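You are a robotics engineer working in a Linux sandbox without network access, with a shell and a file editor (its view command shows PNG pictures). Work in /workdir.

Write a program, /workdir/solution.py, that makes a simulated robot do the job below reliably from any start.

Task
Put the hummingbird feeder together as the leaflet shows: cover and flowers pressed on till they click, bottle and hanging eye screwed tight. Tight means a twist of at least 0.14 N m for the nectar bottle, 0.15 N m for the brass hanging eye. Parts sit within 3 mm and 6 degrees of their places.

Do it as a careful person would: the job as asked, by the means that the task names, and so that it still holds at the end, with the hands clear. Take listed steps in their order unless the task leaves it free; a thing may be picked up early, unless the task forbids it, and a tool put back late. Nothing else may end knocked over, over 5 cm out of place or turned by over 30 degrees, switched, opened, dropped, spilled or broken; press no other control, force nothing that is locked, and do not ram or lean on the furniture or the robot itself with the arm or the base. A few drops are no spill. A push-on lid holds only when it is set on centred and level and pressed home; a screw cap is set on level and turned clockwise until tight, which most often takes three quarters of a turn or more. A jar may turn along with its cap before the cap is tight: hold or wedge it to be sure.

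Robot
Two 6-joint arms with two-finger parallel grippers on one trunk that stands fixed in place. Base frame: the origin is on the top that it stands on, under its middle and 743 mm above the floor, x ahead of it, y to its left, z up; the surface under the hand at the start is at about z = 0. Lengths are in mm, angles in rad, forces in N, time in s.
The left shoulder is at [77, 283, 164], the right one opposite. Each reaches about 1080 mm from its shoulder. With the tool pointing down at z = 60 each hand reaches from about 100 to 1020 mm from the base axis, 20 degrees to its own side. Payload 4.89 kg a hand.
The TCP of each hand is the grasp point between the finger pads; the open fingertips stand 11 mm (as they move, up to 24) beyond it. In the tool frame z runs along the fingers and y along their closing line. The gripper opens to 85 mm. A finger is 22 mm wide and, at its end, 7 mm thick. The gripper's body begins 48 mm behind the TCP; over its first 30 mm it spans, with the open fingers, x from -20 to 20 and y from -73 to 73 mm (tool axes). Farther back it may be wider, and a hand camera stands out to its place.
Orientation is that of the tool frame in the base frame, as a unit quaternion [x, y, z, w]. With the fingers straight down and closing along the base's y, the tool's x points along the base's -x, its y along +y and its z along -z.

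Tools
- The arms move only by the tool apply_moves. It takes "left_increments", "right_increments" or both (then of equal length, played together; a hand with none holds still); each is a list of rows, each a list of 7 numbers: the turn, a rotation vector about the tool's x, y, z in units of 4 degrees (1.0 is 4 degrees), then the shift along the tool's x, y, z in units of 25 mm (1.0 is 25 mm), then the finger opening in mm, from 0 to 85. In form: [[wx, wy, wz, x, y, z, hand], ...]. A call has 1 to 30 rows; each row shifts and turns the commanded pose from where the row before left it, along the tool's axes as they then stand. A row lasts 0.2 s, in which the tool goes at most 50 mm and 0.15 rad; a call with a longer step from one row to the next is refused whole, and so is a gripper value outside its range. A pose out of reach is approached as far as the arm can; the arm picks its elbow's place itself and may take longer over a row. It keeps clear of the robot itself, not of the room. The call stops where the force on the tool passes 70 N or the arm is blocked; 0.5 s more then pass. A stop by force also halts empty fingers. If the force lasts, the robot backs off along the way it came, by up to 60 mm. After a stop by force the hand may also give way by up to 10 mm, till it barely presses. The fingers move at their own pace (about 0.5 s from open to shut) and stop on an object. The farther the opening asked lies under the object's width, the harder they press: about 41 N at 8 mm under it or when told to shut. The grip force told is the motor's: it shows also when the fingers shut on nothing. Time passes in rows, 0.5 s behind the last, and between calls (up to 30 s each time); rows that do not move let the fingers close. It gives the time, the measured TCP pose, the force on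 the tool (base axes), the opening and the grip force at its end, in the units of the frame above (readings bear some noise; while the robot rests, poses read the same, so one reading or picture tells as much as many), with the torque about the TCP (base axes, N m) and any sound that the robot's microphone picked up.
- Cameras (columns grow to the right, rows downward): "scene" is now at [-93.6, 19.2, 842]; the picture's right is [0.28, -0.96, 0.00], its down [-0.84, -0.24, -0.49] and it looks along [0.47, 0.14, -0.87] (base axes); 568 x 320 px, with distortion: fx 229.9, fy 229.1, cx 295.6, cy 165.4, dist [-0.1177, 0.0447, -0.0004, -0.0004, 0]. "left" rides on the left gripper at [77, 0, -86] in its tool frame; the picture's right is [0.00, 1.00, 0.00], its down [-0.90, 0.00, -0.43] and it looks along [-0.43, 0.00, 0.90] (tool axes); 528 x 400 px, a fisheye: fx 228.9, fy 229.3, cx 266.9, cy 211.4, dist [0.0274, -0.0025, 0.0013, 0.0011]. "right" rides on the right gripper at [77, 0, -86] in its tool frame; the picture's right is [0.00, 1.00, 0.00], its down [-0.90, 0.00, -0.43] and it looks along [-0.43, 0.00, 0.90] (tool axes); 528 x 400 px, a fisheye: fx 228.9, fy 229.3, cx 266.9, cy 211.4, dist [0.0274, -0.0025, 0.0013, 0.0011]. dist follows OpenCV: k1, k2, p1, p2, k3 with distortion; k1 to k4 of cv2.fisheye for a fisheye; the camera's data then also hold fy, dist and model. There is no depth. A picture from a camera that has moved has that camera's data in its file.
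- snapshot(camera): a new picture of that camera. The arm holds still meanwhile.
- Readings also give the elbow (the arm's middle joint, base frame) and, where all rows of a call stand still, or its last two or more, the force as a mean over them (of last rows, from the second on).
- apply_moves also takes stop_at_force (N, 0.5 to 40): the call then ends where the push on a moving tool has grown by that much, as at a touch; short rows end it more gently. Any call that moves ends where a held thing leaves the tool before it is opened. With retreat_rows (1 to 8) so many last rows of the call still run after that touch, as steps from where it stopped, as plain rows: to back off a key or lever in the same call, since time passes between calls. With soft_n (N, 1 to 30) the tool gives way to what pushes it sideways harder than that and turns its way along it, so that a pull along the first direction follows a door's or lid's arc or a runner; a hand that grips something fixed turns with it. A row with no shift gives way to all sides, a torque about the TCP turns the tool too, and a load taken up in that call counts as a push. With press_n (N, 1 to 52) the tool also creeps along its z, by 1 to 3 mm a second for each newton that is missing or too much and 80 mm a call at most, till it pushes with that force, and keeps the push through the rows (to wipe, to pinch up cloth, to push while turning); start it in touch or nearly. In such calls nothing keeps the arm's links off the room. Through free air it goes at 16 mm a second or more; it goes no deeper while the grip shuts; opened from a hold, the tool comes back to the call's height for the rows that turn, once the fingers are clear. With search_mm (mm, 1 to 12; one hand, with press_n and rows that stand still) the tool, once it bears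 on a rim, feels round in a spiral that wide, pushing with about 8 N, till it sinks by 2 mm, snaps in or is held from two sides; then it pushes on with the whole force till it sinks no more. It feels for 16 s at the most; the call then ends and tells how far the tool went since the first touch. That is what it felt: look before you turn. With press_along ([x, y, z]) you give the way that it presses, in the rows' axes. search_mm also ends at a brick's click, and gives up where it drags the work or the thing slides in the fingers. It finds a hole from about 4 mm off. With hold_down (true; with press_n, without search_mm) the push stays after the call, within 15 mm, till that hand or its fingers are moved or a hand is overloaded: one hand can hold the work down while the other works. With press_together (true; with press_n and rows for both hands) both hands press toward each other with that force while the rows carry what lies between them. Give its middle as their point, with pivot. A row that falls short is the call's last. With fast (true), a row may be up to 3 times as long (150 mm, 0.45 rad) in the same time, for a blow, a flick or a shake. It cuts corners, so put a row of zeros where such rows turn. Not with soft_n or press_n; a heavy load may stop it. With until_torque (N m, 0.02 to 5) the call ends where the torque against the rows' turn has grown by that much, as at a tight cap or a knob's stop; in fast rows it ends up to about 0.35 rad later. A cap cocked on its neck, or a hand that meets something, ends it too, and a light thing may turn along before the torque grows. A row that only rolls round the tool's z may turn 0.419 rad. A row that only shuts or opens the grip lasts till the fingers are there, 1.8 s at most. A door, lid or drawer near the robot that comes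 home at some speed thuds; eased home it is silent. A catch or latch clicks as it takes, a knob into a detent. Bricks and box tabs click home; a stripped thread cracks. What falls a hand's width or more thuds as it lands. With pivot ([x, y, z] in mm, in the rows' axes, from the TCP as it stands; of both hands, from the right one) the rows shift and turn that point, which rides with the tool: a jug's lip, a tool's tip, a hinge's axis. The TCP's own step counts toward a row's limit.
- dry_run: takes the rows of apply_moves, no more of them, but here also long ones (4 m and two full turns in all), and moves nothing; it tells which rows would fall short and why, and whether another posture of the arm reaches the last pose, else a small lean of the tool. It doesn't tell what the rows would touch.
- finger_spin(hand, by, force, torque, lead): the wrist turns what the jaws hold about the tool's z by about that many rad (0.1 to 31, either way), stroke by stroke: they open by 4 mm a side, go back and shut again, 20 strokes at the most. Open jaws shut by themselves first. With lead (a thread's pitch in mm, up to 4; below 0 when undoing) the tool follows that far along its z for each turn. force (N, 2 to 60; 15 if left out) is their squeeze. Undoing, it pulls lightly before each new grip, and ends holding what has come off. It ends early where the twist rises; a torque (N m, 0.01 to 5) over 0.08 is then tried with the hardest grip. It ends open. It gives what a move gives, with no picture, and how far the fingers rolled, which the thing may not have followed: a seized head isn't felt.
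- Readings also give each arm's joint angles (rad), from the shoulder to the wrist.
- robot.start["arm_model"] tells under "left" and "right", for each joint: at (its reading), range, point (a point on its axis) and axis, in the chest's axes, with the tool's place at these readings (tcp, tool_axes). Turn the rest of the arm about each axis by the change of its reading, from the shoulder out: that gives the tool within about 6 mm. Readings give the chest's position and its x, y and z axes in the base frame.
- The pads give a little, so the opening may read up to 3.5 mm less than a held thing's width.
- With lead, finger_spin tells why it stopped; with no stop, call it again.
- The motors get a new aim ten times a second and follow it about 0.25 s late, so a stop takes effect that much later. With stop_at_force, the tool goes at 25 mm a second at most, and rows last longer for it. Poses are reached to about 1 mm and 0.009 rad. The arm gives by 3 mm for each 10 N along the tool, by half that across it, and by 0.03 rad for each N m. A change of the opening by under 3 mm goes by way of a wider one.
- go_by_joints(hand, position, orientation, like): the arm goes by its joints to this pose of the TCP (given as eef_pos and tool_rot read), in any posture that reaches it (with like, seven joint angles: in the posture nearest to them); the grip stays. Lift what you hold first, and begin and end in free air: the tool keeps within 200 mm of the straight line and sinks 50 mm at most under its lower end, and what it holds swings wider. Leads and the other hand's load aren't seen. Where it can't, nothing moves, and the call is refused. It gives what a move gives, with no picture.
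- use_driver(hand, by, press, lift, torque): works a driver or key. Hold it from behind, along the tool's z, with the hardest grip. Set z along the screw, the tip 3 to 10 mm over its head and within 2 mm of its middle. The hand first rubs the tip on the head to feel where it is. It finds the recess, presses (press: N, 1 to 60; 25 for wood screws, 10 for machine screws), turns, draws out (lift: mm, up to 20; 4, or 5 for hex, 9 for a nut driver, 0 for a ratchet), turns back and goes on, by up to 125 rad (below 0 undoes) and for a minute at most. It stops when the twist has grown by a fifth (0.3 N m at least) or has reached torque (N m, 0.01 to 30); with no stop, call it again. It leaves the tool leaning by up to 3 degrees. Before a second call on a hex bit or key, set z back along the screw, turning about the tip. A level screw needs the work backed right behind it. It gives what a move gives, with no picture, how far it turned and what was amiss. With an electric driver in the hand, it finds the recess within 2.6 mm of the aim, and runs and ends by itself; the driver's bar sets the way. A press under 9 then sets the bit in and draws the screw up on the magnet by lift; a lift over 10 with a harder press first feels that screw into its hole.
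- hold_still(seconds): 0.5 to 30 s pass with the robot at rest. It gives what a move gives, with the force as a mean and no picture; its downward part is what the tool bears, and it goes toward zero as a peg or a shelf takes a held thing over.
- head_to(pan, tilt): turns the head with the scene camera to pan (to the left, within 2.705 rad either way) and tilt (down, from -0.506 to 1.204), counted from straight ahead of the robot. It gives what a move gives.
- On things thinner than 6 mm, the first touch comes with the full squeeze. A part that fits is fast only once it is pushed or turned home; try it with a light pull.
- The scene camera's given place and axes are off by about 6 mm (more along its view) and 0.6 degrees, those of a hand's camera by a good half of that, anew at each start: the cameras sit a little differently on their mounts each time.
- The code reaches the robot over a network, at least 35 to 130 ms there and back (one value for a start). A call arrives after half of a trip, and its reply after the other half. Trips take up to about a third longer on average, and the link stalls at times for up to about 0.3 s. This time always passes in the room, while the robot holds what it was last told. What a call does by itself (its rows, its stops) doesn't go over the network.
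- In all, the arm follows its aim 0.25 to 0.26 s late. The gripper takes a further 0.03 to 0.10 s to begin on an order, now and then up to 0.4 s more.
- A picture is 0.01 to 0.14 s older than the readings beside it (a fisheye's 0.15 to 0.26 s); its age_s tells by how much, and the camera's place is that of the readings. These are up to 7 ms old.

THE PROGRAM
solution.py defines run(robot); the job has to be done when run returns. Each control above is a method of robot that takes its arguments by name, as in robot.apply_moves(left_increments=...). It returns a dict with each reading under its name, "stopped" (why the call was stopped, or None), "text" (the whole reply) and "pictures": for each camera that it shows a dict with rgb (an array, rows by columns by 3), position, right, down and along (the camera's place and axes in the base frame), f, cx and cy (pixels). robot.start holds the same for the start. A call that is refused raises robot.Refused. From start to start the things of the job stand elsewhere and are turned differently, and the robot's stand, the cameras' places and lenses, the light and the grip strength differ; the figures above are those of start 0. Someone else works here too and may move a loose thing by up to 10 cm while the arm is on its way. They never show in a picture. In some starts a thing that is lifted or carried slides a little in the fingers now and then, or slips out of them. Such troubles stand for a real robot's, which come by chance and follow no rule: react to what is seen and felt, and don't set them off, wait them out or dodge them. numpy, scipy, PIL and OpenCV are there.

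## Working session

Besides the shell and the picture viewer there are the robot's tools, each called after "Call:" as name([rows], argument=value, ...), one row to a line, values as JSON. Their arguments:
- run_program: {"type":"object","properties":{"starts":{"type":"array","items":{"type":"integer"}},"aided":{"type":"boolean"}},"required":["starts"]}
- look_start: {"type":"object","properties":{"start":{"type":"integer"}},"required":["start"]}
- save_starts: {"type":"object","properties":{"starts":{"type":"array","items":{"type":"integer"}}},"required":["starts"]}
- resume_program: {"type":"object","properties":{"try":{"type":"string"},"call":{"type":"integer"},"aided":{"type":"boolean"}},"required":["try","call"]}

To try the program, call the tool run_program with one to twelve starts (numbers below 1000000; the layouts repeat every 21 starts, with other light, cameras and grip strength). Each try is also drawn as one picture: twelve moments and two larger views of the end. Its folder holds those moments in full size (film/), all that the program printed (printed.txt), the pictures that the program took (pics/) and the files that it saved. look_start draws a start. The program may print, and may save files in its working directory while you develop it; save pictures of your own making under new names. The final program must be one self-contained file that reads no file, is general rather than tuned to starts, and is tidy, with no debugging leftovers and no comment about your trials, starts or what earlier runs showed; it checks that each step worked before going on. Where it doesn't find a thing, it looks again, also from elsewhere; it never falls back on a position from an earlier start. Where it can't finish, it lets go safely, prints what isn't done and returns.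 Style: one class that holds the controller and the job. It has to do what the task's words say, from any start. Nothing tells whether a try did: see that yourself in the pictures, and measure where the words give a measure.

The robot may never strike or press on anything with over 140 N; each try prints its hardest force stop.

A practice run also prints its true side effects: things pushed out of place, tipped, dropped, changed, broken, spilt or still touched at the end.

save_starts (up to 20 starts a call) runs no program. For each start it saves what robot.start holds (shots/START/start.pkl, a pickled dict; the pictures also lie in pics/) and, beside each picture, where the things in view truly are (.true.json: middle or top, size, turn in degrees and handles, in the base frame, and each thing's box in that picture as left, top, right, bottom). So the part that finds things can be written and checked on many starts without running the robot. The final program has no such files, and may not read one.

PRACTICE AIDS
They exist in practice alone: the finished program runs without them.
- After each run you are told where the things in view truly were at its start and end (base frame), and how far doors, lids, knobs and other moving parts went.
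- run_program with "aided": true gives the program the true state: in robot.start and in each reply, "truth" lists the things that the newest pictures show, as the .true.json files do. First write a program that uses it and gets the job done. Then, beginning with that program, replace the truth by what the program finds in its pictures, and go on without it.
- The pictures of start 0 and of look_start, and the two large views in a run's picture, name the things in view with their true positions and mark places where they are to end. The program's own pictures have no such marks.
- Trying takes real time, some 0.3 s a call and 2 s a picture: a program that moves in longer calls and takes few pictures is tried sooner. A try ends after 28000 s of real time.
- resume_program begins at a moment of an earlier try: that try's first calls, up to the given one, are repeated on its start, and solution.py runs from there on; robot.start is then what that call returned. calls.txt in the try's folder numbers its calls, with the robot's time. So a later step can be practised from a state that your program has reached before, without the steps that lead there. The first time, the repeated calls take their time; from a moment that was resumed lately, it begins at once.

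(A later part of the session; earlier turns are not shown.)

```bash
cd /workdir && cat src/a_head* src/b_parts* src/g3_handling*
```

```text
"""Puts the hummingbird feeder together: cover, four flowers, bottle, roof, ant moat, hanging eye.

Parts are found by colour in the scene and hand pictures and then measured by fitting their
outlines. Lengths are in mm, angles in rad, forces in N, torques in N m. A frame is a 4 x 4 matrix.
"""
import contextlib
import functools
import itertools
import re
from types import SimpleNamespace

import cv2
import numpy as np
from scipy.spatial.transform import Rotation

UP = np.array([0.0, 0.0, 1.0])
HANDS = ("left", "right")


# ---------------------------------------------------------------- frames

def unit(v):
    v = np.asarray(v, float)
    return v / (np.linalg.norm(v, axis=-1, keepdims=True) + 1e-12)


def turn(vector):
    return Rotation.from_rotvec(vector).as_matrix()


def turn_vector(matrix):
    return Rotation.from_matrix(matrix).as_rotvec()


def wrap(angle, period=2 * np.pi):
    return (angle + period / 2) % period - period / 2


def heading(angle):
    return np.stack([np.cos(angle), np.sin(angle), np.zeros_like(angle)], -1)


def frame(position=(0, 0, 0), axes=None):
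    out = np.eye(4)
    out[:3, 3] = position
    if axes is not None:
        out[:3, :3] = axes
    return out


def inverse(pose):
    return frame(-pose[:3, :3].T @ pose[:3, 3], pose[:3, :3].T)


def apply(pose, points):
    return np.asarray(points, float) @ pose[:3, :3].T + pose[:3, 3]


def shifted(pose, by):
    return frame(pose[:3, 3] + by, pose[:3, :3])


def tilt_of(pose):
    return float(np.arccos(np.clip(pose[2, 2], -1, 1)))


def yaw_of(pose):
    return float(np.arctan2(pose[1, 0], pose[0, 0]))


def gap(a, b):
    """Distance on the table between two frames."""
    return float(np.linalg.norm(a[:2, 3] - b[:2, 3]))


def fingers_down(yaw, lean=0.0):
    """Tool axes: the camera looks towards yaw and the fingers lean that way from straight down."""
    return turn(UP * yaw) @ turn([0, -lean, 0]) @ np.diag([-1.0, 1.0, -1.0])



# ---------------------------------------------------------------- shapes

def circle(radius, height, count=None, centre=(0, 0)):
    """Points and tangents of a level circle."""
    angles = np.linspace(0, 2 * np.pi, count or int(np.clip(radius * 2.5, 14, 100)), endpoint=False)
    return radius * heading(angles) + [*centre, height], heading(angles + np.pi / 2)


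def wire(corners, step=5.0):
    """Points and tangents along straight pieces, the corners left out."""
    points, tangents = [], []
    for a, b in zip(corners[:-1], corners[1:]):
        count = max(1, int(np.linalg.norm(b - a) / step))
        points.append(a + (np.arange(count)[:, None] + 0.5) / count * (b - a))
        tangents.append(np.tile(unit(b - a), (count, 1)))
    return np.vstack(points), np.vstack(tangents)


PERCH = 87.8 * heading(np.arange(17) * np.pi / 8) + 12 * UP
SPOKES = [np.outer([68, 84], heading(np.pi / 4 + k * np.pi / 2)) + 12 * UP for k in range(4)]
HOLES = 46.0 * heading(np.arange(4) * np.pi / 2) + 10.5 * UP
BLOCK = np.array([90.0, 60.0, 10.0])
BLOCK_FOOT = np.array([[1, 1, 0], [-1, 1, 0], [-1, -1, 0], [1, -1, 0], [1, 1, 0]]) * BLOCK
RING = tuple(a[:, [0, 2, 1]] + [0, 0, z] for a, z in zip(circle(12.5, 0, 28), (29.5, 0)))

# Each part is a profile (radius, height) turned about its z axis, with its foot at z = 0.
# blob: colour, height and radius of the patch it is found by; creases: circles that show as edges;
# lines: other edges; tubes: (points, tangents, radius); bulk: the profile to keep clear of; tipped: tilts at which it can also rest.
SHAPES = {
    "dish": dict(blob=("green", 18, 55), profile=[(0, 0), (64, 0), (65.5, 30), (62.5, 30), (60, 3), (0, 3)],
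                 creases=[(65.5, 30), (62.5, 30)], bulk=[(0, 0), (91, 0), (91, 15), (66, 15), (66, 30), (0, 30)],
                 tubes=[(*wire(PERCH, 8), 2.0)] + [(*wire(spoke, 3), 2.0) for spoke in SPOKES]),
    "cover": dict(blob=("red", 10, 55), creases=[(66.7, 10.5), (19.5, 26.8), (15, 26.8)],
                  profile=[(0, 0), (60, 0), (60, 7), (66.7, 7), (66.7, 10.5), (19.5, 10.5), (19.5, 26.8), (15, 26.8),
                           (15, 10.5), (0, 10.5)], lines=[circle(4.8, h[2], 16, h[:2]) for h in HOLES]),
    "flower": dict(blob=("yellow", 14, 12), creases=[(4, 0), (13.3, 20.5)], lines=[circle(2.4, 15.5, 30)],
                   profile=[(0, 0), (4, 0), (4, 9), (11.3, 9), (13, 13), (13.3, 20.5), (2.4, 15.5), (0, 15.5)],
                   tipped=(0.89, 1.52, np.pi)),
    "bottle": dict(blob=("copper", 128, 22), creases=[(25.8, 121.2), (26.2, 130), (26, 40.6), (13.8, 1), (2.7, 191)],
                   blurred=(0, 16, 40),
                   profile=[(0, 0), (13, 0), (13, 16), (26, 40), (26, 121.3), (26, 130), (12, 133), (12, 140.5), (2.8, 140.5),
                            (2.8, 192), (0, 192)], tipped=(np.pi / 2,)),
    "roof": dict(blob=("copper", 10, 55), creases=[(70.6, 0.7), (12.9, 21.2), (12.2, 34.4), (3.1, 34.5)],
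                 profile=[(0, 18), (12, 18), (70, 0), (70.6, 0), (70.6, 1), (12.5, 21.2), (12.2, 34.4), (0, 34.4)]),
    "cup": dict(blob=("red", 18, 22), creases=[(22.3, 1.4), (24.1, 25.7), (22, 26.6), (7, 28), (3.5, 28)],
                profile=[(0, 0), (22, 0), (24, 26), (22, 26), (19.5, 2), (7, 2), (7, 28), (0, 28)], blurred=(0, 2),
                bulk=[(0, 0), (24, 0), (24, 28), (0, 28)], tipped=(np.pi / 2, np.pi)),
    "eye": dict(blob=("brass", 10, 10), creases=[(10.8, 0), (11, 11.3)], tubes=[(*RING, 3.0)],
                profile=[(0, 0), (11, 0), (11, 11.3), (4, 11.3), (4, 15), (0, 15)],
                bulk=[(0, 0), (11, 0), (15.5, 24), (15.5, 35), (7, 45), (0, 45)], tipped=(1.83,)),
    "block": dict(blob=("wood", 20, 55), profile=[], creases=[], lines=[wire(BLOCK_FOOT), wire(BLOCK_FOOT + 20 * UP)]),
}
LEAFLET, LEAFLET_SLOPE = np.array([210.0, 96.5, 265.0]), 0.53
ORDER = ("cover", "flower", "flower", "flower", "flower", "bottle", "roof", "cup", "eye")
SNAPS = ("cover", "flower")
NAMES = {"cover": "feeder cover", "flower": "feeding flower", "bottle": "nectar bottle", "roof": "rain roof",
         "cup": "ant moat cup", "eye": "hanging eye", "dish": "nectar dish"}
# Grips on a standing and on a lying part: the height on its axis, how far the fingertips may pass it, the width there.
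GRIPS = {"cover": [(20, 7, 39)], "flower": [(16.5, 5, 27), (15, 5, 27)], "bottle": [(158, 16, 5.5), (100, 12, 52)],
         "roof": [(28.5, 5.5, 26)], "cup": [(22, 11, 48), (20, 8, 47)], "eye": [(29.5, 11.5, 6), (29.5, 4, 31)]}
TWIST_GRIPS = {"bottle": (137, 3.7, 24), "eye": GRIPS["eye"][0]}
# Height of a part's foot when it misses and bears on the rim, how far it sinks when it finds its way in,
# how far off it may be for that, and the height of its foot when it is home.
FITS = {"cover": (30, 4, 2.5, 23), "flower": (34, 4, 2.2, 25), "bottle": (50, 6, 1.3, 34), "roof": (208, 6, 1.2, 156),
        "cup": (226, 6, 1.0, 191.5), "eye": (226, 2.4, 0.9, 219.5)}
PITCH, TIGHT = {"bottle": 3.0, "eye": 1.0}, 0.2
ROD_SLIDE = 40.0  # how far the bottle's rod can slide through the fingers
CELL, BORDER = 0.25, 30.0


@functools.cache
def distance_table(kind, bulky):
    shape = SHAPES[kind]
    profile = np.array(shape.get("bulk", shape["profile"]) if bulky else shape["profile"], float)
    size = np.ceil((profile.max(0) + [BORDER, 2 * BORDER]) / CELL).astype(int)
    solid = np.zeros(size[::-1], np.uint8)
    cv2.fillPoly(solid, [np.round((profile + [0, BORDER]) / CELL).astype(np.int32)], 1)
    outside, inside = (cv2.distanceTransform(side, cv2.DIST_L2, cv2.DIST_MASK_PRECISE) for side in (1 - solid, solid))
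    return (outside - np.maximum(inside - 1, 0)) * CELL


def distance_to(kind, points, bulky=True):
    """Signed distance of points, given in the thing's own frame, from its surface."""
    if kind == "block":
        beyond = abs(points - BLOCK[2] * UP) - BLOCK
        return np.linalg.norm(np.maximum(beyond, 0), axis=-1) + np.minimum(beyond.max(-1), 0)
    if kind == "leaflet":
        face = (LEAFLET_SLOPE * points[..., 2] - LEAFLET[1] - points[..., 1]) / np.hypot(1, LEAFLET_SLOPE)
        return np.maximum(face, (abs(points) - LEAFLET).max(-1))
    table = distance_table(kind, bulky)
    across, up = np.hypot(points[..., 0], points[..., 1]) / CELL, (points[..., 2] + BORDER) / CELL
    column, row = np.minimum(across, table.shape[1] - 1), np.clip(up, 0, table.shape[0] - 1)
    return table[(row + 0.5).astype(int), (column + 0.5).astype(int)] + np.hypot(across - column, up - row) * CELL * 0.8


@functools.cache
def solids(kind):
    """Convex pieces of a thing, each as its colour and a cloud of points."""
    if kind == "block":
        rim = np.vstack([wire(BLOCK_FOOT, 30)[0], BLOCK_FOOT])
        return [("wood", np.vstack([rim, rim + 2 * BLOCK[2] * UP]))]
    shape, pieces = SHAPES[kind], []
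    for low, high in zip(shape["profile"][:-1], shape["profile"][1:]):
        if high[1] > low[1]:
            colour = shape["blob"][0] if kind != "bottle" else "pink" if low[1] < 120 else "copper" if low[1] < 140 else "brass"
            pieces.append((colour, np.vstack([circle(*end, 20)[0] for end in (low, high)])))
    if kind == "eye":
        beads = RING[0][::2, None] + 3.0 * np.vstack([np.eye(3), -np.eye(3)])
        pieces += [("brass", np.vstack(pair)) for pair in zip(beads, np.roll(beads, 1, 0))]
    return pieces


@functools.cache
def extent(kind):
    """Middle of a thing in its own frame, and the radius of a ball round it."""
    points = np.vstack([cloud for _, cloud in solids(kind)])
    middle = UP * points[:, 2].max() / 2
    return middle, np.linalg.norm(points - middle, axis=1).max()


def middle_of(kind, pose):
    return apply(pose, extent(kind)[0])


def crease_of(profile, crease, camera):
    """The part of a crease at which one of the two faces that meet there is turned to the camera."""
    corner = np.argmin(np.linalg.norm(np.subtract(profile, crease), axis=1))
    points, tangents = circle(*crease)
    outward, sight = np.cross(tangents, UP), unit(camera - points)
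    facing = [(sight * (rise * outward - spread * UP)).sum(1) > 0.05
              for spread, rise in unit(np.diff(profile[max(corner - 1, 0):corner + 2], axis=0))]
    return points[np.any(facing, 0)], tangents[np.any(facing, 0)]


def edges_of(kind, camera):
    """Points and tangents of all edges and outlines as seen from this point of the part's frame."""
    shape = SHAPES[kind]
    curves = [crease_of(shape["profile"], crease, camera) for crease in shape["creases"]] + shape.get("lines", [])
    away, towards = np.hypot(camera[0], camera[1]) + 1e-6, np.arctan2(camera[1], camera[0])
    for (r0, z0), (r1, z1) in zip(shape["profile"][:-1], shape["profile"][1:]):
        cosine = (r0 + (r1 - r0) * (camera[2] - z0) / (z1 - z0)) / away if z1 - z0 > 4 else 1
        for side in (-1, 1) if abs(cosine) < 1 and z0 not in shape.get("blurred", ()) else ():
            outward = heading(towards + side * np.arccos(cosine))
            curves.append(wire([r0 * outward + z0 * UP, r1 * outward + z1 * UP], 3.0))
    for points, tangents, radius in shape.get("tubes", []):
        across = radius * unit(np.cross(tangents, camera - points))
        curves += [(points + across, tangents), (points - across, tangents)]
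    return tuple(np.vstack(part) for part in zip(*curves))

    # ------------------------------------------------------------ picking up and putting down

    def grip_on(self, part):
        if part in self.feeder and part.kind in TWIST_GRIPS:
            return TWIST_GRIPS[part.kind]
        return GRIPS[part.kind][-1 if tilt_of(part.pose) > 0.3 else 0]

    def grasps(self, part, lean):
        """Tool poses (stance, offset on the pad) that hold a part with this extra lean, their costs, and the part's width."""
        tilt, bearing = tilt_of(part.pose), np.arctan2(part.pose[1, 2], part.pose[0, 2])
        height, deepest, width = self.grip_on(part)
        point, leans = apply(part.pose, height * UP), {lean, -lean}
        lowest = point[2] - deepest if tilt <= 0.3 else self.floor_at(point) + 1.8
        if tilt > 2.6:
            stances = [(yaw, way * (0.75 - lean), 0) for yaw in YAWS for way in (-1, 1)]
        elif tilt > 0.3:
            stances = [(bearing + np.pi * (way > 0), way * tilt / 2 + more, 0) for way in (-1, 1) for more in leans]
        elif part.kind == "eye":
            stances = [(yaw_of(part.pose) + half + askew, slope, 12 * abs(askew))
                       for half in (0, np.pi) for askew in (0, -0.3, 0.3, -0.6, 0.6) for slope in leans]
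        else:
            stances = [(yaw, slope, 0) for yaw in YAWS for slope in leans]
        poses, costs = [], []
        for (yaw, slope, cost), side in itertools.product(stances, (0, -4, 4, -7, 7)):
            axes = fingers_down(yaw, slope)
            corner = 11 * abs(axes[2, 0]) + side * axes[2, 0]
            depth = min(deepest, (point[2] - lowest - corner) / np.cos(slope))
            sound = depth > -1 and abs(slope) < 1.1 and (slope or not side or part.kind not in PITCH)
            poses.append(frame(point - axes @ [side, 0, fingertip(width) - depth], axes))
            costs.append(cost + 0.5 * abs(side) + 0.6 * (deepest - depth) if sound else np.inf)
        return np.reshape(poses, (-1, 5, 4, 4)), np.reshape(costs, (-1, 5)), width

    def best_grasp(self, part, hands):
        """The hand, pose, opening and width of the roomiest grasp among those that lean least, or None."""
        for squeeze, lean in [*itertools.product((0.0, SQUEEZE), (0.0, 0.2, 0.4, 0.6)), (SQUEEZE, 0.8), (SQUEEZE, 1.0)]:
            poses, costs, width = self.grasps(part, lean)
            ways = poses[:, :, None] @ np.array([frame(-back * UP) for back in (0, 15, 40, HOVER)])
            options, efforts = [], {}
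            for hand in hands:
                room = self.workable(hand, ways[:, 0, ::3].reshape(-1, 4, 4), -50.0, width + 15, squeeze).reshape(-1, 2).min(1)
                for tool_z in part.shunned[hand]:
                    room[poses[:, 0, :3, 2] @ tool_z > 0.985] = -1
                roll = self.roll(hand, poses[:, 0])
                effort = 0.5 * abs(roll - self.roll(hand)) + 0.5 * abs(roll) + 3 * hands.index(hand) - 0.1 * np.minimum(room, 12)
                efforts[hand] = np.where(room >= 0, effort, np.inf)
            for extra in (15, 9):
                opening = max(width, 27 if part.kind == "eye" else 15) + extra
                balls = placed_balls(ways.reshape(-1, 4, 4), hand_balls(opening)).reshape(costs.size, -1, 4)
                room = self.room_from_things(balls, [part]).reshape(costs.shape)
                own = distance_to(part.kind, apply(inverse(part.pose), balls[..., :3])) - balls[..., 3]
                fits = (room > 1) & (own.min(1).reshape(costs.shape) > -0.5)
                for hand in hands:
                    cost = np.where(fits, costs + efforts[hand][:, None] - 1.5 * np.minimum(room, 5) - 0.2 * extra, np.inf)
                    options.append((cost.min(), hand, poses.reshape(-1, 4, 4)[cost.argmin()], opening, width))
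            cost, *choice = min(options, key=lambda option: option[0])
< truncated lines 286-294 >
...a hand: abs(np.linalg.norm(part.pose[:3, 3] - self.shoulder[hand]) - 550))
        self.calibrate(hand)
        middle, size = middle_of(part.kind, part.pose), extent(part.kind)[1]
        roll = 1.3 * (part.tries % 3 - 1) * bool(part.tries)
        for distance, slant, aside, reach in ((165 + size, 0.8, 0, 130), (300 + size, 0.5, 0.9, 170), (380 + size, 0.45, -1.5, 400)):
            views = self.look_at(hand, middle, distance, slant, roll + aside)
            if views and self.recognise(part, views, reach):
                if tilt_of(part.pose) > 0.3:
                    views += self.look_at(hand, middle_of(part.kind, part.pose), 165 + size, 0.5, self.roll(hand) - 1.6 * np.sign(self.roll(hand)))
                    self.recognise(part, views, 30)
                return hand, views
        self.survey()
        raise RuntimeError(f"the {NAMES[part.kind]} had to be searched for")

    def hover(self, part):
        """Brings an open hand over a loose part, measuring it until the grasp stands firm. Gives that grasp."""
        hand, views = self.find(part)
        for number in range(5):
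            choice = self.best_grasp(part, [hand])
            if choice is None:
                part.shunned[hand].clear()
                raise RuntimeError(f"no room to grip the {NAMES[part.kind]}")
            _, grasp, opening, _ = choice
            above = grasp @ frame(-HOVER * UP)
            change = inverse(self.tool(hand)) @ above
            if abs(self.command[hand] - opening) > 1:
                self.fingers(hand, opening)
            there = number and np.linalg.norm(change[:3, 3]) < 12 and np.linalg.norm(turn_vector(change[:3, :3])) < 0.6
            if there:
                if np.linalg.norm(change[:3, 3]) > 4 or np.linalg.norm(turn_vector(change[:3, :3])) > 0.1:
                    self.move(hand, above)
                if self.in_reach(hand, straight(above, grasp)):
                    return choice
            if there or not self.travel(hand, above, [grasp]):
                part.shunned[hand].append(grasp[:3, 2])
                raise RuntimeError(f"no way to the {NAMES[part.kind]}")
            view = self.look(hand)
            views = (views[:2] if self.shows(part, view) > 0.25 else []) + [view]
            if not self.recognise(part, views, 30 if len(views) > 1 else 150):
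                raise RuntimeError(f"the {NAMES[part.kind]} is no longer where it was")
            for block in self.of_kind("block"):
                if distance_to("block", apply(inverse(block.pose), part.pose[:3, 3])) < 60:
                    self.refine(block, views, self.others(block))
        raise RuntimeError(f"the {NAMES[part.kind]} does not show clearly")

    def grip(self, part, hand, grasp, opening, width):
        """Goes in from the hovering pose and shuts the fingers on a part."""
        for back, step, within in ((20, 8.0, 1.6), (0, 4.0, 0.9)):
            if self.move(hand, grasp @ frame(-back * UP), step, stop_at_force=4.0):
                self.back_off(hand)
                raise RuntimeError(f"the fingers met something on the way to the {NAMES[part.kind]}")
            self.settle(hand, grasp @ frame(-back * UP), within)
        self.shut(hand, width)
        if not max(width - 4, 2.0) < self.width(hand) < width + 3.5:
            self.fingers(hand, opening)
            self.back_off(hand)
            raise RuntimeError(f"the fingers did not shut on the {NAMES[part.kind]}")
        part.hand, part.width, part.opening, part.seated, self.held = hand, self.width(hand), opening, part in self.feeder, part
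        part.grip = self.grip_on(part)[0] * UP
        self.square(part)

    def square(self, part):
        """Notes how a part sits in the hand, given that the pads have centred it and lined it up."""
        pose = inverse(self.tool(part.hand)) @ part.pose
        along = unit(pose[:3, 2] * [1, 0, 1])
        across = unit(pose[:3, 1] - along * (along @ pose[:3, 1]))
        if part.kind == "eye" and part.width < 12:
            across = np.array([0, np.sign(across[1]), 0])
        axes = np.column_stack([np.cross(across, along), across, along])
        part.in_hand = frame(apply(pose, part.grip) * [1, 0, 1] - axes @ part.grip, axes)

    def carried(self):
        """Pose of the held part. Raises an error if it has turned in the fingers or left them."""
        part, width = self.held, self.width(self.held.hand)
        part.pose = self.tool(part.hand) @ part.in_hand
        if width < 2.0:
            self.held, self.dropped = None, part
            raise RuntimeError(f"the {NAMES[part.kind]} slipped out of the fingers")
        if width < part.width - 3.5:
            part.width = width
            raise RuntimeError(f"the {NAMES[part.kind]} turned in the fingers")
        return part.pose

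    def fit_held(self, view):
        """Measures how the held part sits in the hand, as it may have slid or swung. Tells whether it was made out."""
        part = self.held
        grip = apply(inverse(view["tool"]) @ self.carried(), part.grip)
        pads = view["tool"] @ frame([*grip[:2], np.clip(grip[2], 13, 20)])

        def fit_from(slide, swing):
            start = pads @ frame(axes=turn([0, swing, 0])) @ inverse(pads) @ shifted(part.pose, -slide * UP)
            trial, spread = SimpleNamespace(kind=part.kind, pose=start), [0.9, 0.4, 1.5, 0.001, 0.05 if swing else 0.001, 0.01]
            agreement = fit_edges([dict(view)], [([trial], pads, spread)], [], [0.8, 0, 0, 0, 0, 0], (8, 5, 3, 2, 1.5, 1.5))
            moved, swung = abs(trial.pose[2, 3] - part.pose[2, 3]), tilt_of(inverse(part.pose) @ trial.pose)
            doubt = 0.07 + 0.1 * swung + (swung < 0.03) if swing else 0.0
            return agreement - 0.03 * min(moved, 2.5) - 0.002 * moved - doubt, slide, trial.pose

        slides = np.arange(0, ROD_SLIDE + 5, 4) if part.kind == "bottle" else np.arange(-12, 13, 3)
        trials = [fit_from(slide, 0) for slide in slides]
        merit, slide, _ = max(trials, key=lambda trial: trial[0])
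        slides = () if part.kind == "flower" else (slide,) if merit > 0.42 else (slide, *slides[::2])
        trials += [fit_from(slide, swing) for slide in slides for swing in np.arange(-6.5, 7) * 0.13]
        merit, _, pose = max(trials, key=lambda trial: trial[0])
        if merit > 0.25:
            part.pose, part.in_hand = pose, inverse(view["tool"]) @ pose
        return merit > 0.25

    def lift(self, by):
        self.move(self.held.hand, shifted(self.tool(self.held.hand), by * UP), 6.0)
        self.carried()

    def lower(self, pose, force, step):
        """Lowers the held part towards a pose until it bears on something. Gives the pose it has then."""
        part = self.held
        self.play(part.hand, straight(self.tool(part.hand), pose @ inverse(part.in_hand), step), stop_at_force=force)
        return self.carried()

    def let_go(self):
        part, self.held = self.held, None
        self.release(part)
        self.back_off(part.hand)

    @contextlib.contextmanager
    def supposing(self, things):
        """Meanwhile plans are made as if these were the things on the table."""
        things, self.things = self.things, things
        try:
            yield
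        finally:
            self.things = things

    def at_turn_of(self, part):
        """The things as they will be when the parts that go on before this one are on the feeder."""
        foot, earlier = self.feeder[0].pose, ORDER[:ORDER.index(part.kind)]
        stack = [SimpleNamespace(kind=kind, pose=shifted(foot, FITS[kind][3] * UP)) for kind in earlier if kind != "flower"]
        return [thing for thing in self.things if thing.kind not in earlier] + stack

    def free_spots(self, part):
        """Places round the feeder where the held part could be set down, the ones that are easy to get at first."""
        middle, size = extent(part.kind)
        spots = np.vstack([self.feeder[0].pose[:3, 3] + radius * heading(YAWS) for radius in (150, 185, 220)])
        space = np.min([distance_to(thing.kind, apply(inverse(thing.pose), spots + 12 * UP)) for thing in self.others(part)], 0)
        space -= min(size, 72)
        spots, space = spots[space > 12], space[space > 12]
        over = [frame(spot + (2 * middle[2] + 40) * UP, fingers_down(yaw, lean)) for spot in spots for yaw in YAWS[::3] for lean in (0, 0.7)]
        with self.supposing(self.at_turn_of(part)):
            handy = (self.workable(part.hand, np.reshape(over, (-1, 4, 4)), 0.0, 60.0) > 5).reshape(-1, 16).mean(1)
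        used = sum(np.linalg.norm(spots - spot, axis=1) < 50 for spot in part.spots)
        return spots[np.argsort(np.linalg.norm(spots - part.pose[:3, 3], axis=1) - 6 * np.minimum(space, 70) - 1200 * handy + 200 * used)]

    def put_down(self):
        """Sets the held part on a free spot near the feeder, upright or as near to it as the hand can turn it."""
        part, hand = self.held, self.held.hand
        self.fit_held(self.look(hand))
        lean = np.arctan2(-part.in_hand[0, 2], -part.in_hand[2, 2])
        lean = lean if abs(lean) < 1.15 else 0.8 * np.sign(lean)
        for spot in self.free_spots(part)[:10]:
            poses = []
            for yaw in YAWS:
                axes = fingers_down(yaw, lean) @ part.in_hand[:3, :3]
                lowest = min((cloud @ axes[2]).min() for _, cloud in solids(part.kind))
                poses.append(frame([*(spot - axes @ extent(part.kind)[0])[:2], -lowest], axes))
            tools = np.array(poses) @ inverse(part.in_hand)
            raised = [tools + frame(8 * UP) - np.eye(4), tools + frame(40 * UP) - np.eye(4), tools @ frame(-HOVER * UP)]
            room = np.min([self.workable(hand, each, 3.0, part.opening) for each in raised], axis=0)
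            for k in [k for k in np.argsort(abs(self.roll(hand, tools) - self.roll(hand))) if room[k] >= 0][:6:3]:
                if self.travel(hand, raised[1][k], [tools[k]]):
                    self.move(hand, raised[0][k], 8.0, stop_at_force=4.0)
                    self.settle(hand, raised[0][k])
                    self.lower(shifted(poses[k], -5 * UP), 2.5, 0.7)
                    part.spots.append(spot)
                    return self.let_go()
        raise RuntimeError(f"no free spot for the {NAMES[part.kind]}")

    def pick_up(self, part):
        """Grips a loose part, lifts it clear and draws back the way the hand came."""
        try:
            self.grip(part, *self.hover(part))
            raised = shifted(self.tool(part.hand), (12 + self.floor_at(part.pose[:3, 3]) + ROD_SLIDE * (part.kind == "bottle")) * UP)
            self.play(part.hand, [*straight(self.tool(part.hand), raised, 6.0), *straight(raised, raised @ frame(-55 * UP), 12.0)])
            self.carried()
        except RuntimeError:
            part.tries += 1
            raise

    def reach_over(self, hand, poses):
        """Brings the shut fingers to the handiest of these poses, each 9 mm over a spot to press on. Gives that pose or None."""
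        self.fingers(hand, 0)
        room = np.minimum(self.workable(hand, poses, 0.0), self.workable(hand, poses + frame(-9 * UP) - np.eye(4), -15.0))
        room[self.workable(hand, poses @ frame(-HOVER * UP), 8.0) < 0] = -1
        for k in [k for k in np.argsort(0.5 * abs(self.roll(hand, poses)) - np.minimum(room, 8)) if room[k] >= 0][:6]:
            if self.travel(hand, poses[k] @ frame(-HOVER * UP), [poses[k]]):
                if self.move(hand, poses[k], 8.0, stop_at_force=3.0):
                    return self.back_off(hand)
                self.settle(hand, poses[k], 1.0)
                return poses[k]
        return None

    def drag(self, part):
        """Presses a fingertip on a loose part and pulls it the way that is most open."""
        hand, _ = self.find(part)
        spot = patch_of(part.kind, part.pose)
        spot[2] = max(apply(part.pose, cloud)[:, 2].max() for _, cloud in solids(part.kind))
        pose = self.reach_over(hand, np.array([fingertip_over(spot, yaw, lean) for yaw in YAWS for lean in (-0.4, 0, 0.4)]))
        if pose is None:
            raise RuntimeError(f"no way to the {NAMES[part.kind]}")
        pulls = 50 * heading(YAWS)
        ends = np.array([shifted(pose, pull) for pull in pulls])
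        points = np.vstack([apply(part.pose, cloud[::4]) for _, cloud in solids(part.kind)]) + pulls[:, None]
        space = np.min([distance_to(thing.kind, apply(inverse(thing.pose), points)).min(1) for thing in self.others(part)], 0)
        pull = pulls[np.argmax(np.minimum(space, 2 * self.workable(hand, ends, -30.0) - 30))]
        if self.move(hand, shifted(pose, -14 * UP), 0.8, stop_at_force=3.0):
            self.move(hand, shifted(self.tool(hand), pull), 3.0, stop_at_force=10.0)
            part.pose = shifted(part.pose, pull)
        self.back_off(hand)
        self.fingers(hand, 42)

    def make_room(self, part):
        """Moves away a loose part that keeps the hands from this one, or else drags this one into the open."""
        neighbours = [other for other in self.others(part) if other.kind in ORDER and other not in self.feeder]
        for other in sorted(neighbours, key=lambda other: gap(other.pose, part.pose))[:3]:
            with self.supposing(self.others(other)):
                freed = self.best_grasp(part, HANDS)
            if freed and self.best_grasp(other, HANDS):
                self.pick_up(other)
                return self.put_down()
        if part.kind != "bottle" or tilt_of(part.pose) > 0.3:
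            self.drag(part)

    def next_part(self, kind):
        """The loose part of this kind that is to be taken next. Searches the table if none is known."""
        if not self.loose(kind):
            self.survey()
        if not self.loose(kind):
            raise RuntimeError(f"no {NAMES[kind]} was found")
        part = min(self.loose(kind), key=lambda part: (part.tries, gap(part.pose, self.feeder[0].pose)))
        if part.tries and not self.best_grasp(part, HANDS):
            self.make_room(part)
        return part

    def set_out(self, kind):
        """Moves a part to a handy spot if it will be hard to get at once the feeder stands tall."""
        part = self.next_part(kind)
        with self.supposing(self.at_turn_of(part)):
            choice = self.best_grasp(part, HANDS)
        if not choice or np.pi - tilt_of(choice[1]) > (0.1 if kind in PITCH else 0.25):
            self.pick_up(part)
            self.put_down()

    def fetch(self, kind):
        """Ends with a part of this kind hanging straight in the fingers. Sets it down first if it cannot be held so."""
        part = self.next_part(kind)
        for lean in (0.1,) * 5 if kind in PITCH else (0.25, 0.25, 0.45, 0.45, 0.45):
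            self.pick_up(part)
            if np.pi - tilt_of(part.in_hand) < lean and tilt_of(part.pose) < 0.15:
                return part
            self.put_down()
        part.tries += 1
        raise RuntimeError(f"the {NAMES[kind]} does not stay upright")
```

```bash
cd /workdir && cat src/g1_motion* src/g2_seeing*
```

```text
# ---------------------------------------------------------------- the job

class FeederJob:
    """Drives the robot and puts the feeder together, one arm at a time."""

    def __init__(self, robot):
        self.robot, self.reading = robot, robot.start
        self.shoulder = {hand: np.add(robot.start["chest position"], robot.start["arm_model"][hand]["point"][0])
                         for hand in HANDS}
        self.command = dict.fromkeys(HANDS, 85.0)
        self.correction = dict.fromkeys(HANDS + ("scene",), np.eye(4))
        self.calibrated = set()
        self.things, self.feeder = [], []
        self.names = itertools.count()
        self.held = self.dropped = None
        self.sounds, self.mended = [], 0

    # ------------------------------------------------------------ readings and plain moves

    def call(self, control, **arguments):
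        self.reading = getattr(self.robot, control)(**arguments)
        for line in re.findall(r"heard: (.*)", self.reading["text"]):
            self.sounds += re.findall(r"[a-z]+", line)

    def tool(self, hand):
        return frame(self.reading[hand + "_eef_pos"], Rotation.from_quat(self.reading[hand + "_tool_rot"]).as_matrix())

    def width(self, hand):
        return self.reading[hand + "_opening"]

    def rows(self, hand, start, poses):
        steps = [inverse(before) @ pose for before, pose in zip([start, *poses], poses)]
        return {hand + "_increments": [[*map(float, turn_vector(step[:3, :3]) / np.radians(4)), *map(float, step[:3, 3] / 25),
                                        float(self.command[hand])] for step in steps]}

    def in_reach(self, hand, poses):
        return "fall short" not in self.robot.dry_run(**self.rows(hand, self.tool(hand), poses))["text"]

    def play(self, hand, poses, **options):
        """Goes through these poses, a row for each. Tells whether the move was stopped."""
        for first in range(0, len(poses), 30):
            start = self.tool(hand)
            if first and np.linalg.norm((poses[first - 1] - start)[:3, 3]) > 6:
                start = poses[first - 1]
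            self.call("apply_moves", **self.rows(hand, start, poses[first:first + 30]), **options)
            if self.reading["stopped"]:
                return True
        return False

    def move(self, hand, pose, step=20.0, **options):
        return self.play(hand, [*straight(self.tool(hand), pose, step), pose], **options)

    def settle(self, hand, pose, within=0.6):
        """Corrects the hand until its measured pose is the one asked for."""
        for _ in range(4):
            error = inverse(self.tool(hand)) @ pose
            if np.linalg.norm(error[:3, 3]) < within and np.linalg.norm(turn_vector(error[:3, :3])) < 0.012 * within / 0.6:
                return
            if self.move(hand, pose, 5.0, stop_at_force=5.0):
                return

    def back_off(self, hand, by=HOVER):
        self.move(hand, self.tool(hand) @ frame(-by * UP), 12.0)

    def fingers(self, hand, *openings):
        """Takes the fingers through these openings."""
        rows = [[0.0] * 6 + [float(np.clip(opening, 0, 85))] for opening in openings]
        self.command[hand] = rows[-1][6]
        self.call("apply_moves", **{hand + "_increments": rows})

    def shut(self, hand, width):
        """Shuts the fingers, slowly where they are to meet a thing of this width."""
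        self.fingers(hand, width + 7.0, width + 3.5, width, 0.0)

    def release(self, part):
        """Opens the fingers little by little, so that what they hold settles softly."""
        first = max(self.width(part.hand) - 3.2, self.command[part.hand] + 3.2)
        self.fingers(part.hand, *np.arange(first, part.opening - 3.2, 3.2)[:4], part.opening)

    # ------------------------------------------------------------ keeping clear

    def of_kind(self, kind):
        return [thing for thing in self.things if thing.kind == kind]

    def bulk(self, hand, opening=None, leeway=0.0):
        """The hand and what it holds, the latter less some leeway, or else the bare hand at this opening, as balls."""
        balls = hand_balls(opening or min(self.width(hand), 85))
        if self.held and self.held.hand == hand and not opening:
            points = apply(self.held.in_hand, np.vstack([cloud[::2] for _, cloud in solids(self.held.kind)[:8]]))
            balls = np.vstack([balls, np.column_stack([points, np.full(len(points), -leeway)])])
        return balls

    def room_from_things(self, balls, ignore=()):
        """Least distance of each set of balls from the table and the things on it."""
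        room = (balls[..., 2] - balls[..., 3]).min(-1)
        for thing in self.things:
            if thing is not self.held and thing not in ignore:
                distance = distance_to(thing.kind, apply(inverse(thing.pose), balls[..., :3])) - balls[..., 3]
                room = np.minimum(room, distance.min(-1) - (8 if thing.kind == "leaflet" else 0))
        return room

    def room_for_arm(self, hand, poses, balls):
        """What is left of the margins that the arm keeps from itself, the mast, the things and the wall."""
        links, exists = arm_links(self.shoulder[hand], SIDE[hand], poses)
        arm, tool = link_balls(links[:, 2:]), placed_balls(poses, balls)
        wrist = np.concatenate([link_balls(links[:, 5:]), tool], 1)
        whole = np.concatenate([arm, tool], 1)
        rooms = [np.where(exists, 1e3, -1e3), capsule_room(wrist, links[:, :3]) - 36, capsule_room(whole, MAST) - 34,
                 capsule_room(tool, links[:, 3:5]) - 30, self.room_from_things(arm[:, 16:]) - 20,
                 self.room_from_things(link_balls(links[:, 1:3])) + 8]
        for leaflet in self.of_kind("leaflet"):
            local, base = (apply(inverse(leaflet.pose), points) for points in (whole[..., :3], self.shoulder[hand]))
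            wall = base[1] + 72 if base[1] > -130 else 120 + 0.33 * abs(local[..., 0])
            rooms.append((wall - local[..., 1] - whole[..., 3]).min(-1))
        return np.min(rooms, axis=0)

    def room(self, hand, poses, margin=18.0, opening=None):
        return np.minimum(self.room_for_arm(hand, poses, self.bulk(hand, opening, 18.0)),
                          self.room_from_things(placed_balls(poses, self.bulk(hand, opening))) - margin)

    def capsules(self, hand, pose):
        """An arm with its hand, as capsules."""
        balls = placed_balls(pose[None], np.array([[0, 0, -20, 62], [0, 0, -75, 76], [75, 0, -100, 28]], float))[0]
        links = arm_links(self.shoulder[hand], SIDE[hand], pose[None])[0][0]
        return np.vstack([links, np.column_stack([balls[:, :3], balls])])

    def room_from_other(self, hand, poses, other_pose):
        links = arm_links(self.shoulder[hand], SIDE[hand], poses)[0]
        balls = np.concatenate([link_balls(links[:, 2:]), placed_balls(poses, self.bulk(hand, leeway=6.0))], 1)
        return capsule_room(balls, self.capsules(OTHER[hand], other_pose)) - 38

    def parking(self, hand):
        """High poses in which an arm may wait, the nearest first."""
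        bearings = SIDE[hand] * np.array([0.0, -0.45, 0.4, 0.85, 1.3] if self.of_kind("leaflet") else [0.0, -0.45])
        position = self.shoulder[hand] * [1, 1, 0] + PARKING_RADIUS * heading(bearings) + PARKING_HEIGHT * UP
        poses = poses_with_roll(self.shoulder[hand], SIDE[hand], position, np.tile(-UP, (len(bearings), 1)), 0 * bearings)
        poses = poses[self.room(hand, poses) >= 0]
        return sorted(poses, key=lambda pose: gap(pose, self.tool(hand))) or [self.tool(hand)]

    def workable(self, hand, poses, margin=18.0, opening=None, squeeze=0.0):
        """Room at these poses, given that the other arm may be parked wherever it suits and be passed closer by squeeze."""
        room = self.room(hand, poses, margin, opening)
        good = room >= 0
        if good.any():
            apart = np.max([self.room_from_other(hand, poses[good], pose) for pose in self.parking(OTHER[hand])], axis=0)
            room[good] = np.minimum(apart + squeeze, room[good])
        return room

    def ways(self, hand, goal):
        """Ways to the goal that are clear of all but the other arm."""
        step = 25.0 if self.held and self.held.hand == hand else 40.0
        for poses in routes(self.shoulder[hand], SIDE[hand], self.tool(hand), goal, step):
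            if passable(poses, lambda some: self.room(hand, some)):
                yield poses

    def route(self, hand, ways, other_pose):
        """The first of these ways that is clear of the other arm, or None."""
        return next((poses[1:] for poses in ways if passable(poses, lambda some: self.room_from_other(hand, some, other_pose))), None)

    def travel(self, hand, goal, then=(), make_way=True):
        """Goes to a pose in free air, if there is a way. The other arm is parked clear of the poses that follow, too."""
        other, ends = OTHER[hand], np.array([goal, *then])
        places = [(min(self.room_from_other(hand, ends, pose).min(), 0), pose) for pose in self.parking(other)]
        places = sorted([place for place in places if place[0] >= -SQUEEZE], key=lambda place: -place[0])
        any_way, *copies = itertools.tee(self.ways(hand, goal), len(places) + 1)
        for (_, waiting), ways in zip(places, copies):
            way = self.route(hand, ways, waiting)
            parked = np.linalg.norm((waiting - self.tool(other))[:3, 3]) < 15
            way_out = [] if parked or way is None else self.route(other, self.ways(other, waiting), self.tool(hand))
            if way is not None and way_out is not None:
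                self.follow(other, way_out)
                self.follow(hand, way)
                return True
        only_crowded = make_way and bool(places) and next(any_way, None) is not None
        return only_crowded and self.park(hand) and self.travel(hand, goal, then, False)

    def park(self, hand):
        """Takes an arm to a waiting pose. Tells whether it had to move for that."""
        for pose in self.parking(hand):
            way = self.route(hand, self.ways(hand, pose), self.tool(OTHER[hand]))
            if way is not None:
                self.follow(hand, way)
                return len(way) > 5
        return False

    def follow(self, hand, way):
        if len(way) and (self.play(hand, way) or np.linalg.norm((way[-1] - self.tool(hand))[:3, 3]) > 15):
            raise RuntimeError(f"the {hand} arm was held up on its way")
        if len(way) > 1 and np.linalg.norm((way[-1] - self.tool(hand))[:3, 3]) > 5:
            self.move(hand, way[-1])

    # ------------------------------------------------------------ seeing

    def look(self, camera):
        return self.view_of(camera, self.robot.snapshot(camera=camera)["pictures"][camera])

    def view_of(self, camera, picture):
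        arms = [self.capsules(hand, self.tool(hand))[:7 if hand == camera else None] for hand in HANDS]
        pole = np.linspace([0, 0, 100, 20], [-140, 0, 745, 20], 30)
        robot = np.vstack([link_balls(np.vstack([MAST[:2], *arms])), pole])
        gripper = () if camera == "scene" else (camera, self.tool(camera), min(self.width(camera), 85))
        return develop(make_view(picture, self.correction[camera], robot, *gripper))

    def look_at(self, hand, target, distance, slant, roll):
        """A list with one picture of a point, from the side that leaves the wrist nearest to this roll, or with none."""
        others = [other for other in self.things if np.linalg.norm(other.pose[:2, 3] - target[:2]) > 15]
        for farther, flatter in ((0, 1), (50, 1), (50, 0.7), (140, 1), (140, 0.6), (260, 0.7)):
            poses = view_poses(target, distance + farther, slant * flatter)
            poses = poses[self.workable(hand, poses) >= 0]
            blocked = [hidden(target, (pose @ CAMERA)[:3, 3], others, slack=7.0) for pose in poses]
            for pose in poses[np.argsort(abs(self.roll(hand, poses) - roll) + 2.5 * np.array(blocked))[:6:3]]:
                if self.travel(hand, pose):
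                    return [self.look(hand)]
        return []

    def roll(self, hand, poses=None):
        return roll_of(self.shoulder[hand], SIDE[hand], self.tool(hand) if poses is None else poses)

    def others(self, thing):
        return [other for other in self.things if other is not thing]

    def loose(self, kind):
        return [thing for thing in self.of_kind(kind) if thing not in self.feeder]

    def missing(self):
        return [kind for kind in ("dish", *dict.fromkeys(ORDER)) if len(self.of_kind(kind)) < max(ORDER.count(kind), 1)]

    def add(self, kind, pose):
        self.things.append(SimpleNamespace(name=next(self.names), kind=kind, pose=pose, tries=0, fast=kind == "dish",
                                           heard=0, spots=[], shunned={hand: [] for hand in HANDS}))

    def floor_at(self, place):
        """Height of what a small thing would lie on at this place."""
        for thing in self.of_kind("block") + [thing for thing in self.feeder if thing.kind == "cover"]:
            top = 20.0 if thing.kind == "block" else 34.0
            if distance_to(thing.kind, apply(inverse(thing.pose), [*place[:2], top - 2])) < 0:
                return top
        return 0.0

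    def finds(self, kind, views, others, tilts, wanted=lambda place: True):
        """Likely poses of a thing, on the table or on other things, that no other thing takes up, as (score, pose)."""
        found, radius = [], SHAPES[kind]["blob"][2]
        for tilt, floor in itertools.product(tilts, (0.0, 20.0, 34.0) if radius < 30 else (0.0,)):
            found += candidates(kind, views, others, tilt, floor,
                                lambda place: wanted(place) and (radius > 30 or self.floor_at(place) == floor))
        return [(score, pose) for score, pose in found if score > 0.3 and self.vacant(kind, pose, others)]

    def vacant(self, kind, pose, others):
        patch, radius = patch_of(kind, pose), SHAPES[kind]["blob"][2]
        return all(distance_to(other.kind, apply(inverse(other.pose), patch)) > min(0.25 * radius, 8)
                   and (other.kind != kind or gap(frame(patch), frame(patch_of(kind, other.pose))) > 1.5 * radius) for other in others)

    def identify(self, views, tipped):
        """Finds everything but the feeder anew in these views: the large things first, and the clearest of them first."""
        self.things = self.feeder + self.of_kind("leaflet") * bool(self.feeder)
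        for kinds in (("dish", "cover", "roof", "block"), ("bottle", "cup", "flower", "eye")):
            found = [(score, kind, pose) for kind in kinds if kind in self.missing() + ["block"]
                     for score, pose in self.finds(kind, views, self.things, (0.0, *SHAPES[kind].get("tipped", ()) * tipped))]
            for _, kind, pose in sorted(found, key=lambda entry: -entry[0]):
                if len(self.of_kind(kind)) < max(ORDER.count(kind), 1) and self.vacant(kind, pose, self.things):
                    self.add(kind, pose)
            if not self.of_kind("leaflet"):
                score, pose = find_leaflet(views, np.array([np.zeros(3)] + [thing.pose[:3, 3] for thing in self.things]))
                if score > 0.25:
                    self.add("leaflet", pose)

    def survey(self):
        """Looks over the table with all three cameras, from further places as long as a part is missing."""
        for hand in HANDS:
            self.park(hand)
        views = []
        for pan in (1.5, -1.3, 0.2):
            self.call("head_to", pan=pan, tilt=1.2)
            views.append(self.look("scene"))
        for swing, height in ((0.0, 365), (1.3, 340), (-1.3, 340)):
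            tipped = bool(self.feeder or swing)
            for hand, lookouts in LOOKOUTS.items():
                for x, y, yaw in lookouts:
                    pose = frame([x, y, height], fingers_down(yaw + swing, -0.2))
                    if self.workable(hand, pose[None])[0] >= 0 and self.travel(hand, pose):
                        views.append(self.look(hand))
                self.identify(views, tipped)
            self.feeder = self.feeder or self.of_kind("dish")
            for hand in LOOKOUTS if self.feeder else ():
                if hand not in self.calibrated and (hand == "right" or self.missing()) and self.attempt(self.calibrate, hand, 1):
                    for view in views:
                        view["pose"] = view["given"] @ self.correction[view["hand"] or "scene"]
                    self.identify(views, tipped)
            if not self.missing():
                break
        if not self.feeder:
            raise RuntimeError("the nectar dish was not found")

    def shows(self, thing, view):
        return likeness([window(view, thing.kind, thing.pose)], thing.kind, thing.pose)

    def refine(self, thing, views, others):
        """Fits a loose thing to the edges in the views. Gives the share of its edges that agrees."""
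        patch = patch_of(thing.kind, thing.pose)
        raised = float(self.floor_at(patch) > 0 and thing.kind != "block")
        spins = thing.kind in ("eye", "block") or 0.3 < tilt_of(thing.pose) < 3
        spread = [3, 3, 6 * raised, 0.03 * raised, 0.03 * raised, 0.2 * spins]
        agreement = fit_edges(views, [([thing], frame(patch), spread)], others, reaches=(8, 5, 3, 2, 1.5)[1 - int(raised):])
        if thing.kind == "cover":
            spin_into_place(views, [thing])
            agreement = fit_edges(views, [([thing], frame(patch), [1, 1, 0, 0, 0, 0.03])], others, reaches=(2, 1.5))
        return agreement

    def recognise(self, part, views, reach=150.0):
        """Finds a loose part within reach of its last place, and how it lies. Tells whether it is there."""
        last, others, trials = patch_of(part.kind, part.pose), self.others(part), []
        tilts, reach = (0.0, *SHAPES[part.kind].get("tipped", ())), reach + SHAPES[part.kind]["blob"][2]
        found = self.finds(part.kind, views, others, tilts, lambda place: np.linalg.norm((place - last)[:2]) < reach)
        found = [(score - np.linalg.norm((patch_of(part.kind, pose) - last)[:2]) / 1000
                  - (0.03 + 0.05 * (len(views) < 2)) * (tilt_of(pose) > 0.3), pose) for score, pose in found]
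        for score, pose in sorted(found, key=lambda entry: -entry[0])[:4]:
            trial = SimpleNamespace(kind=part.kind, pose=pose)
            trials.append((score + 0.4 * self.refine(trial, views, others), trial.pose))
        merit, pose = max(trials, key=lambda entry: entry[0], default=(0, None))
        if merit > 0.5:
            part.pose = pose
        return merit > 0.5

    def fit_feeder(self, views):
        """Measures where the feeder stands, also if it was moved. Tells whether it was seen."""
        before, marker = [thing.pose for thing in self.feeder], self.feeder[0]
        for thing in self.feeder:
            marker = thing if thing.kind in ("cover", "roof") else marker

        def fit_from(jump):
            for thing, pose in zip(self.feeder, before):
                thing.pose = shifted(pose, jump)
            pivot, copies = frame(self.feeder[0].pose[:3, 3]), [dict(view) for view in views]
            slack = [0, 0, 6 * (views[0]["hand"] not in self.calibrated), 0, 0, 0]
            fit_edges(copies, [(self.feeder, pivot, [3, 3, 0, 0, 0, 0])], self.things, slack, (7, 4, 2.5))
            if marker.kind != "roof" or gap(views[0]["pose"], marker.pose) > 110:
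                spin_into_place(copies, self.feeder)
            return fit_edges(copies, [(self.feeder, pivot, [1, 1, 0, 0, 0, 0.03])], self.things, slack, (2, 1.5))

        if fit_from(0) < 0.5:
            for thing, pose in zip(self.feeder, before):
                thing.pose = pose
            found = candidates(marker.kind, views, self.of_kind("leaflet"), floor=marker.pose[2, 3],
                               wanted=lambda place: np.linalg.norm(place[:2] - marker.pose[:2, 3]) < 160)
            jumps = [np.zeros(3)] + [(pose - marker.pose)[:3, 3] * [1, 1, 0] for score, pose in found[:2] if score > 0.15]
            if fit_from(max(jumps, key=fit_from)) < 0.33:
                for thing, pose in zip(self.feeder, before):
                    thing.pose = pose
                return False
        stack = [thing for thing in self.feeder if thing.kind in ("bottle", "roof", "cup", "eye") and thing.fast]
        if stack:
            fit_edges(views, [(stack, frame(stack[0].pose[:3, 3]), [0.3, 0.3, 0, 0.006, 0.006, 0])], self.things,
                      reaches=(3, 2, 1.5))
        return True

    def feeder_top(self):
        return max(apply(thing.pose, 2 * extent(thing.kind)[0])[2] for thing in self.feeder)

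    def view_feeder(self, hand, height, distance, slant, roll):
        """Looks at the feeder at this height and measures it; from farther off and other sides if it does not show."""
        for farther, aside in ((0, 0), (120, 1.5), (0, -1.5), (200, 3)):
            target = self.feeder[0].pose[:3, 3] + height * UP
            views = self.look_at(hand, target, distance + farther, slant, wrap(roll + aside))
            if views and self.fit_feeder(views) and np.linalg.norm(self.feeder[0].pose[:2, 3] - target[:2]) < 40:
                return views
        raise RuntimeError("the feeder is not to be seen")

    def calibrate(self, hand):
        """Finds how a hand's camera sits on its mount, from views all round the feeder."""
        if hand in self.calibrated:
            return
        views, side, height = [], np.sign(self.roll(hand)) or 1.0, min(self.feeder_top() / 2, 60)
        for distance, slant, roll in ((200, 0.45, 2.4), (270, 0.75, 0.8), (200, 0.45, -0.8), (230, 0.6, -2.4)):
            before = self.feeder[0].pose
            view = self.view_feeder(hand, height, distance + 2 * (height - 15), slant, side * roll)
            views = views * (gap(before, self.feeder[0].pose) < 20) + view
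        groups = [(self.feeder, frame(self.feeder[0].pose[:3, 3]), [5, 5, 0, 0, 0, 0.05])]
        groups += [([thing], frame(thing.pose[:3, 3]), [5, 5, 0, 0, 0, 0]) for thing in self.loose("cover") + self.loose("roof")]
        if fit_edges(views, groups, self.things, [4, 4, 4, 0.007, 0.007, 0.007], (9, 7, 5, 3, 2, 1.5, 1.5)) < 0.35 or len(views) < 3:
            raise RuntimeError(f"the {hand} camera could not be calibrated")
        self.correction[hand] = inverse(views[0]["given"]) @ views[0]["pose"]
        self.calibrated.add(hand)
```

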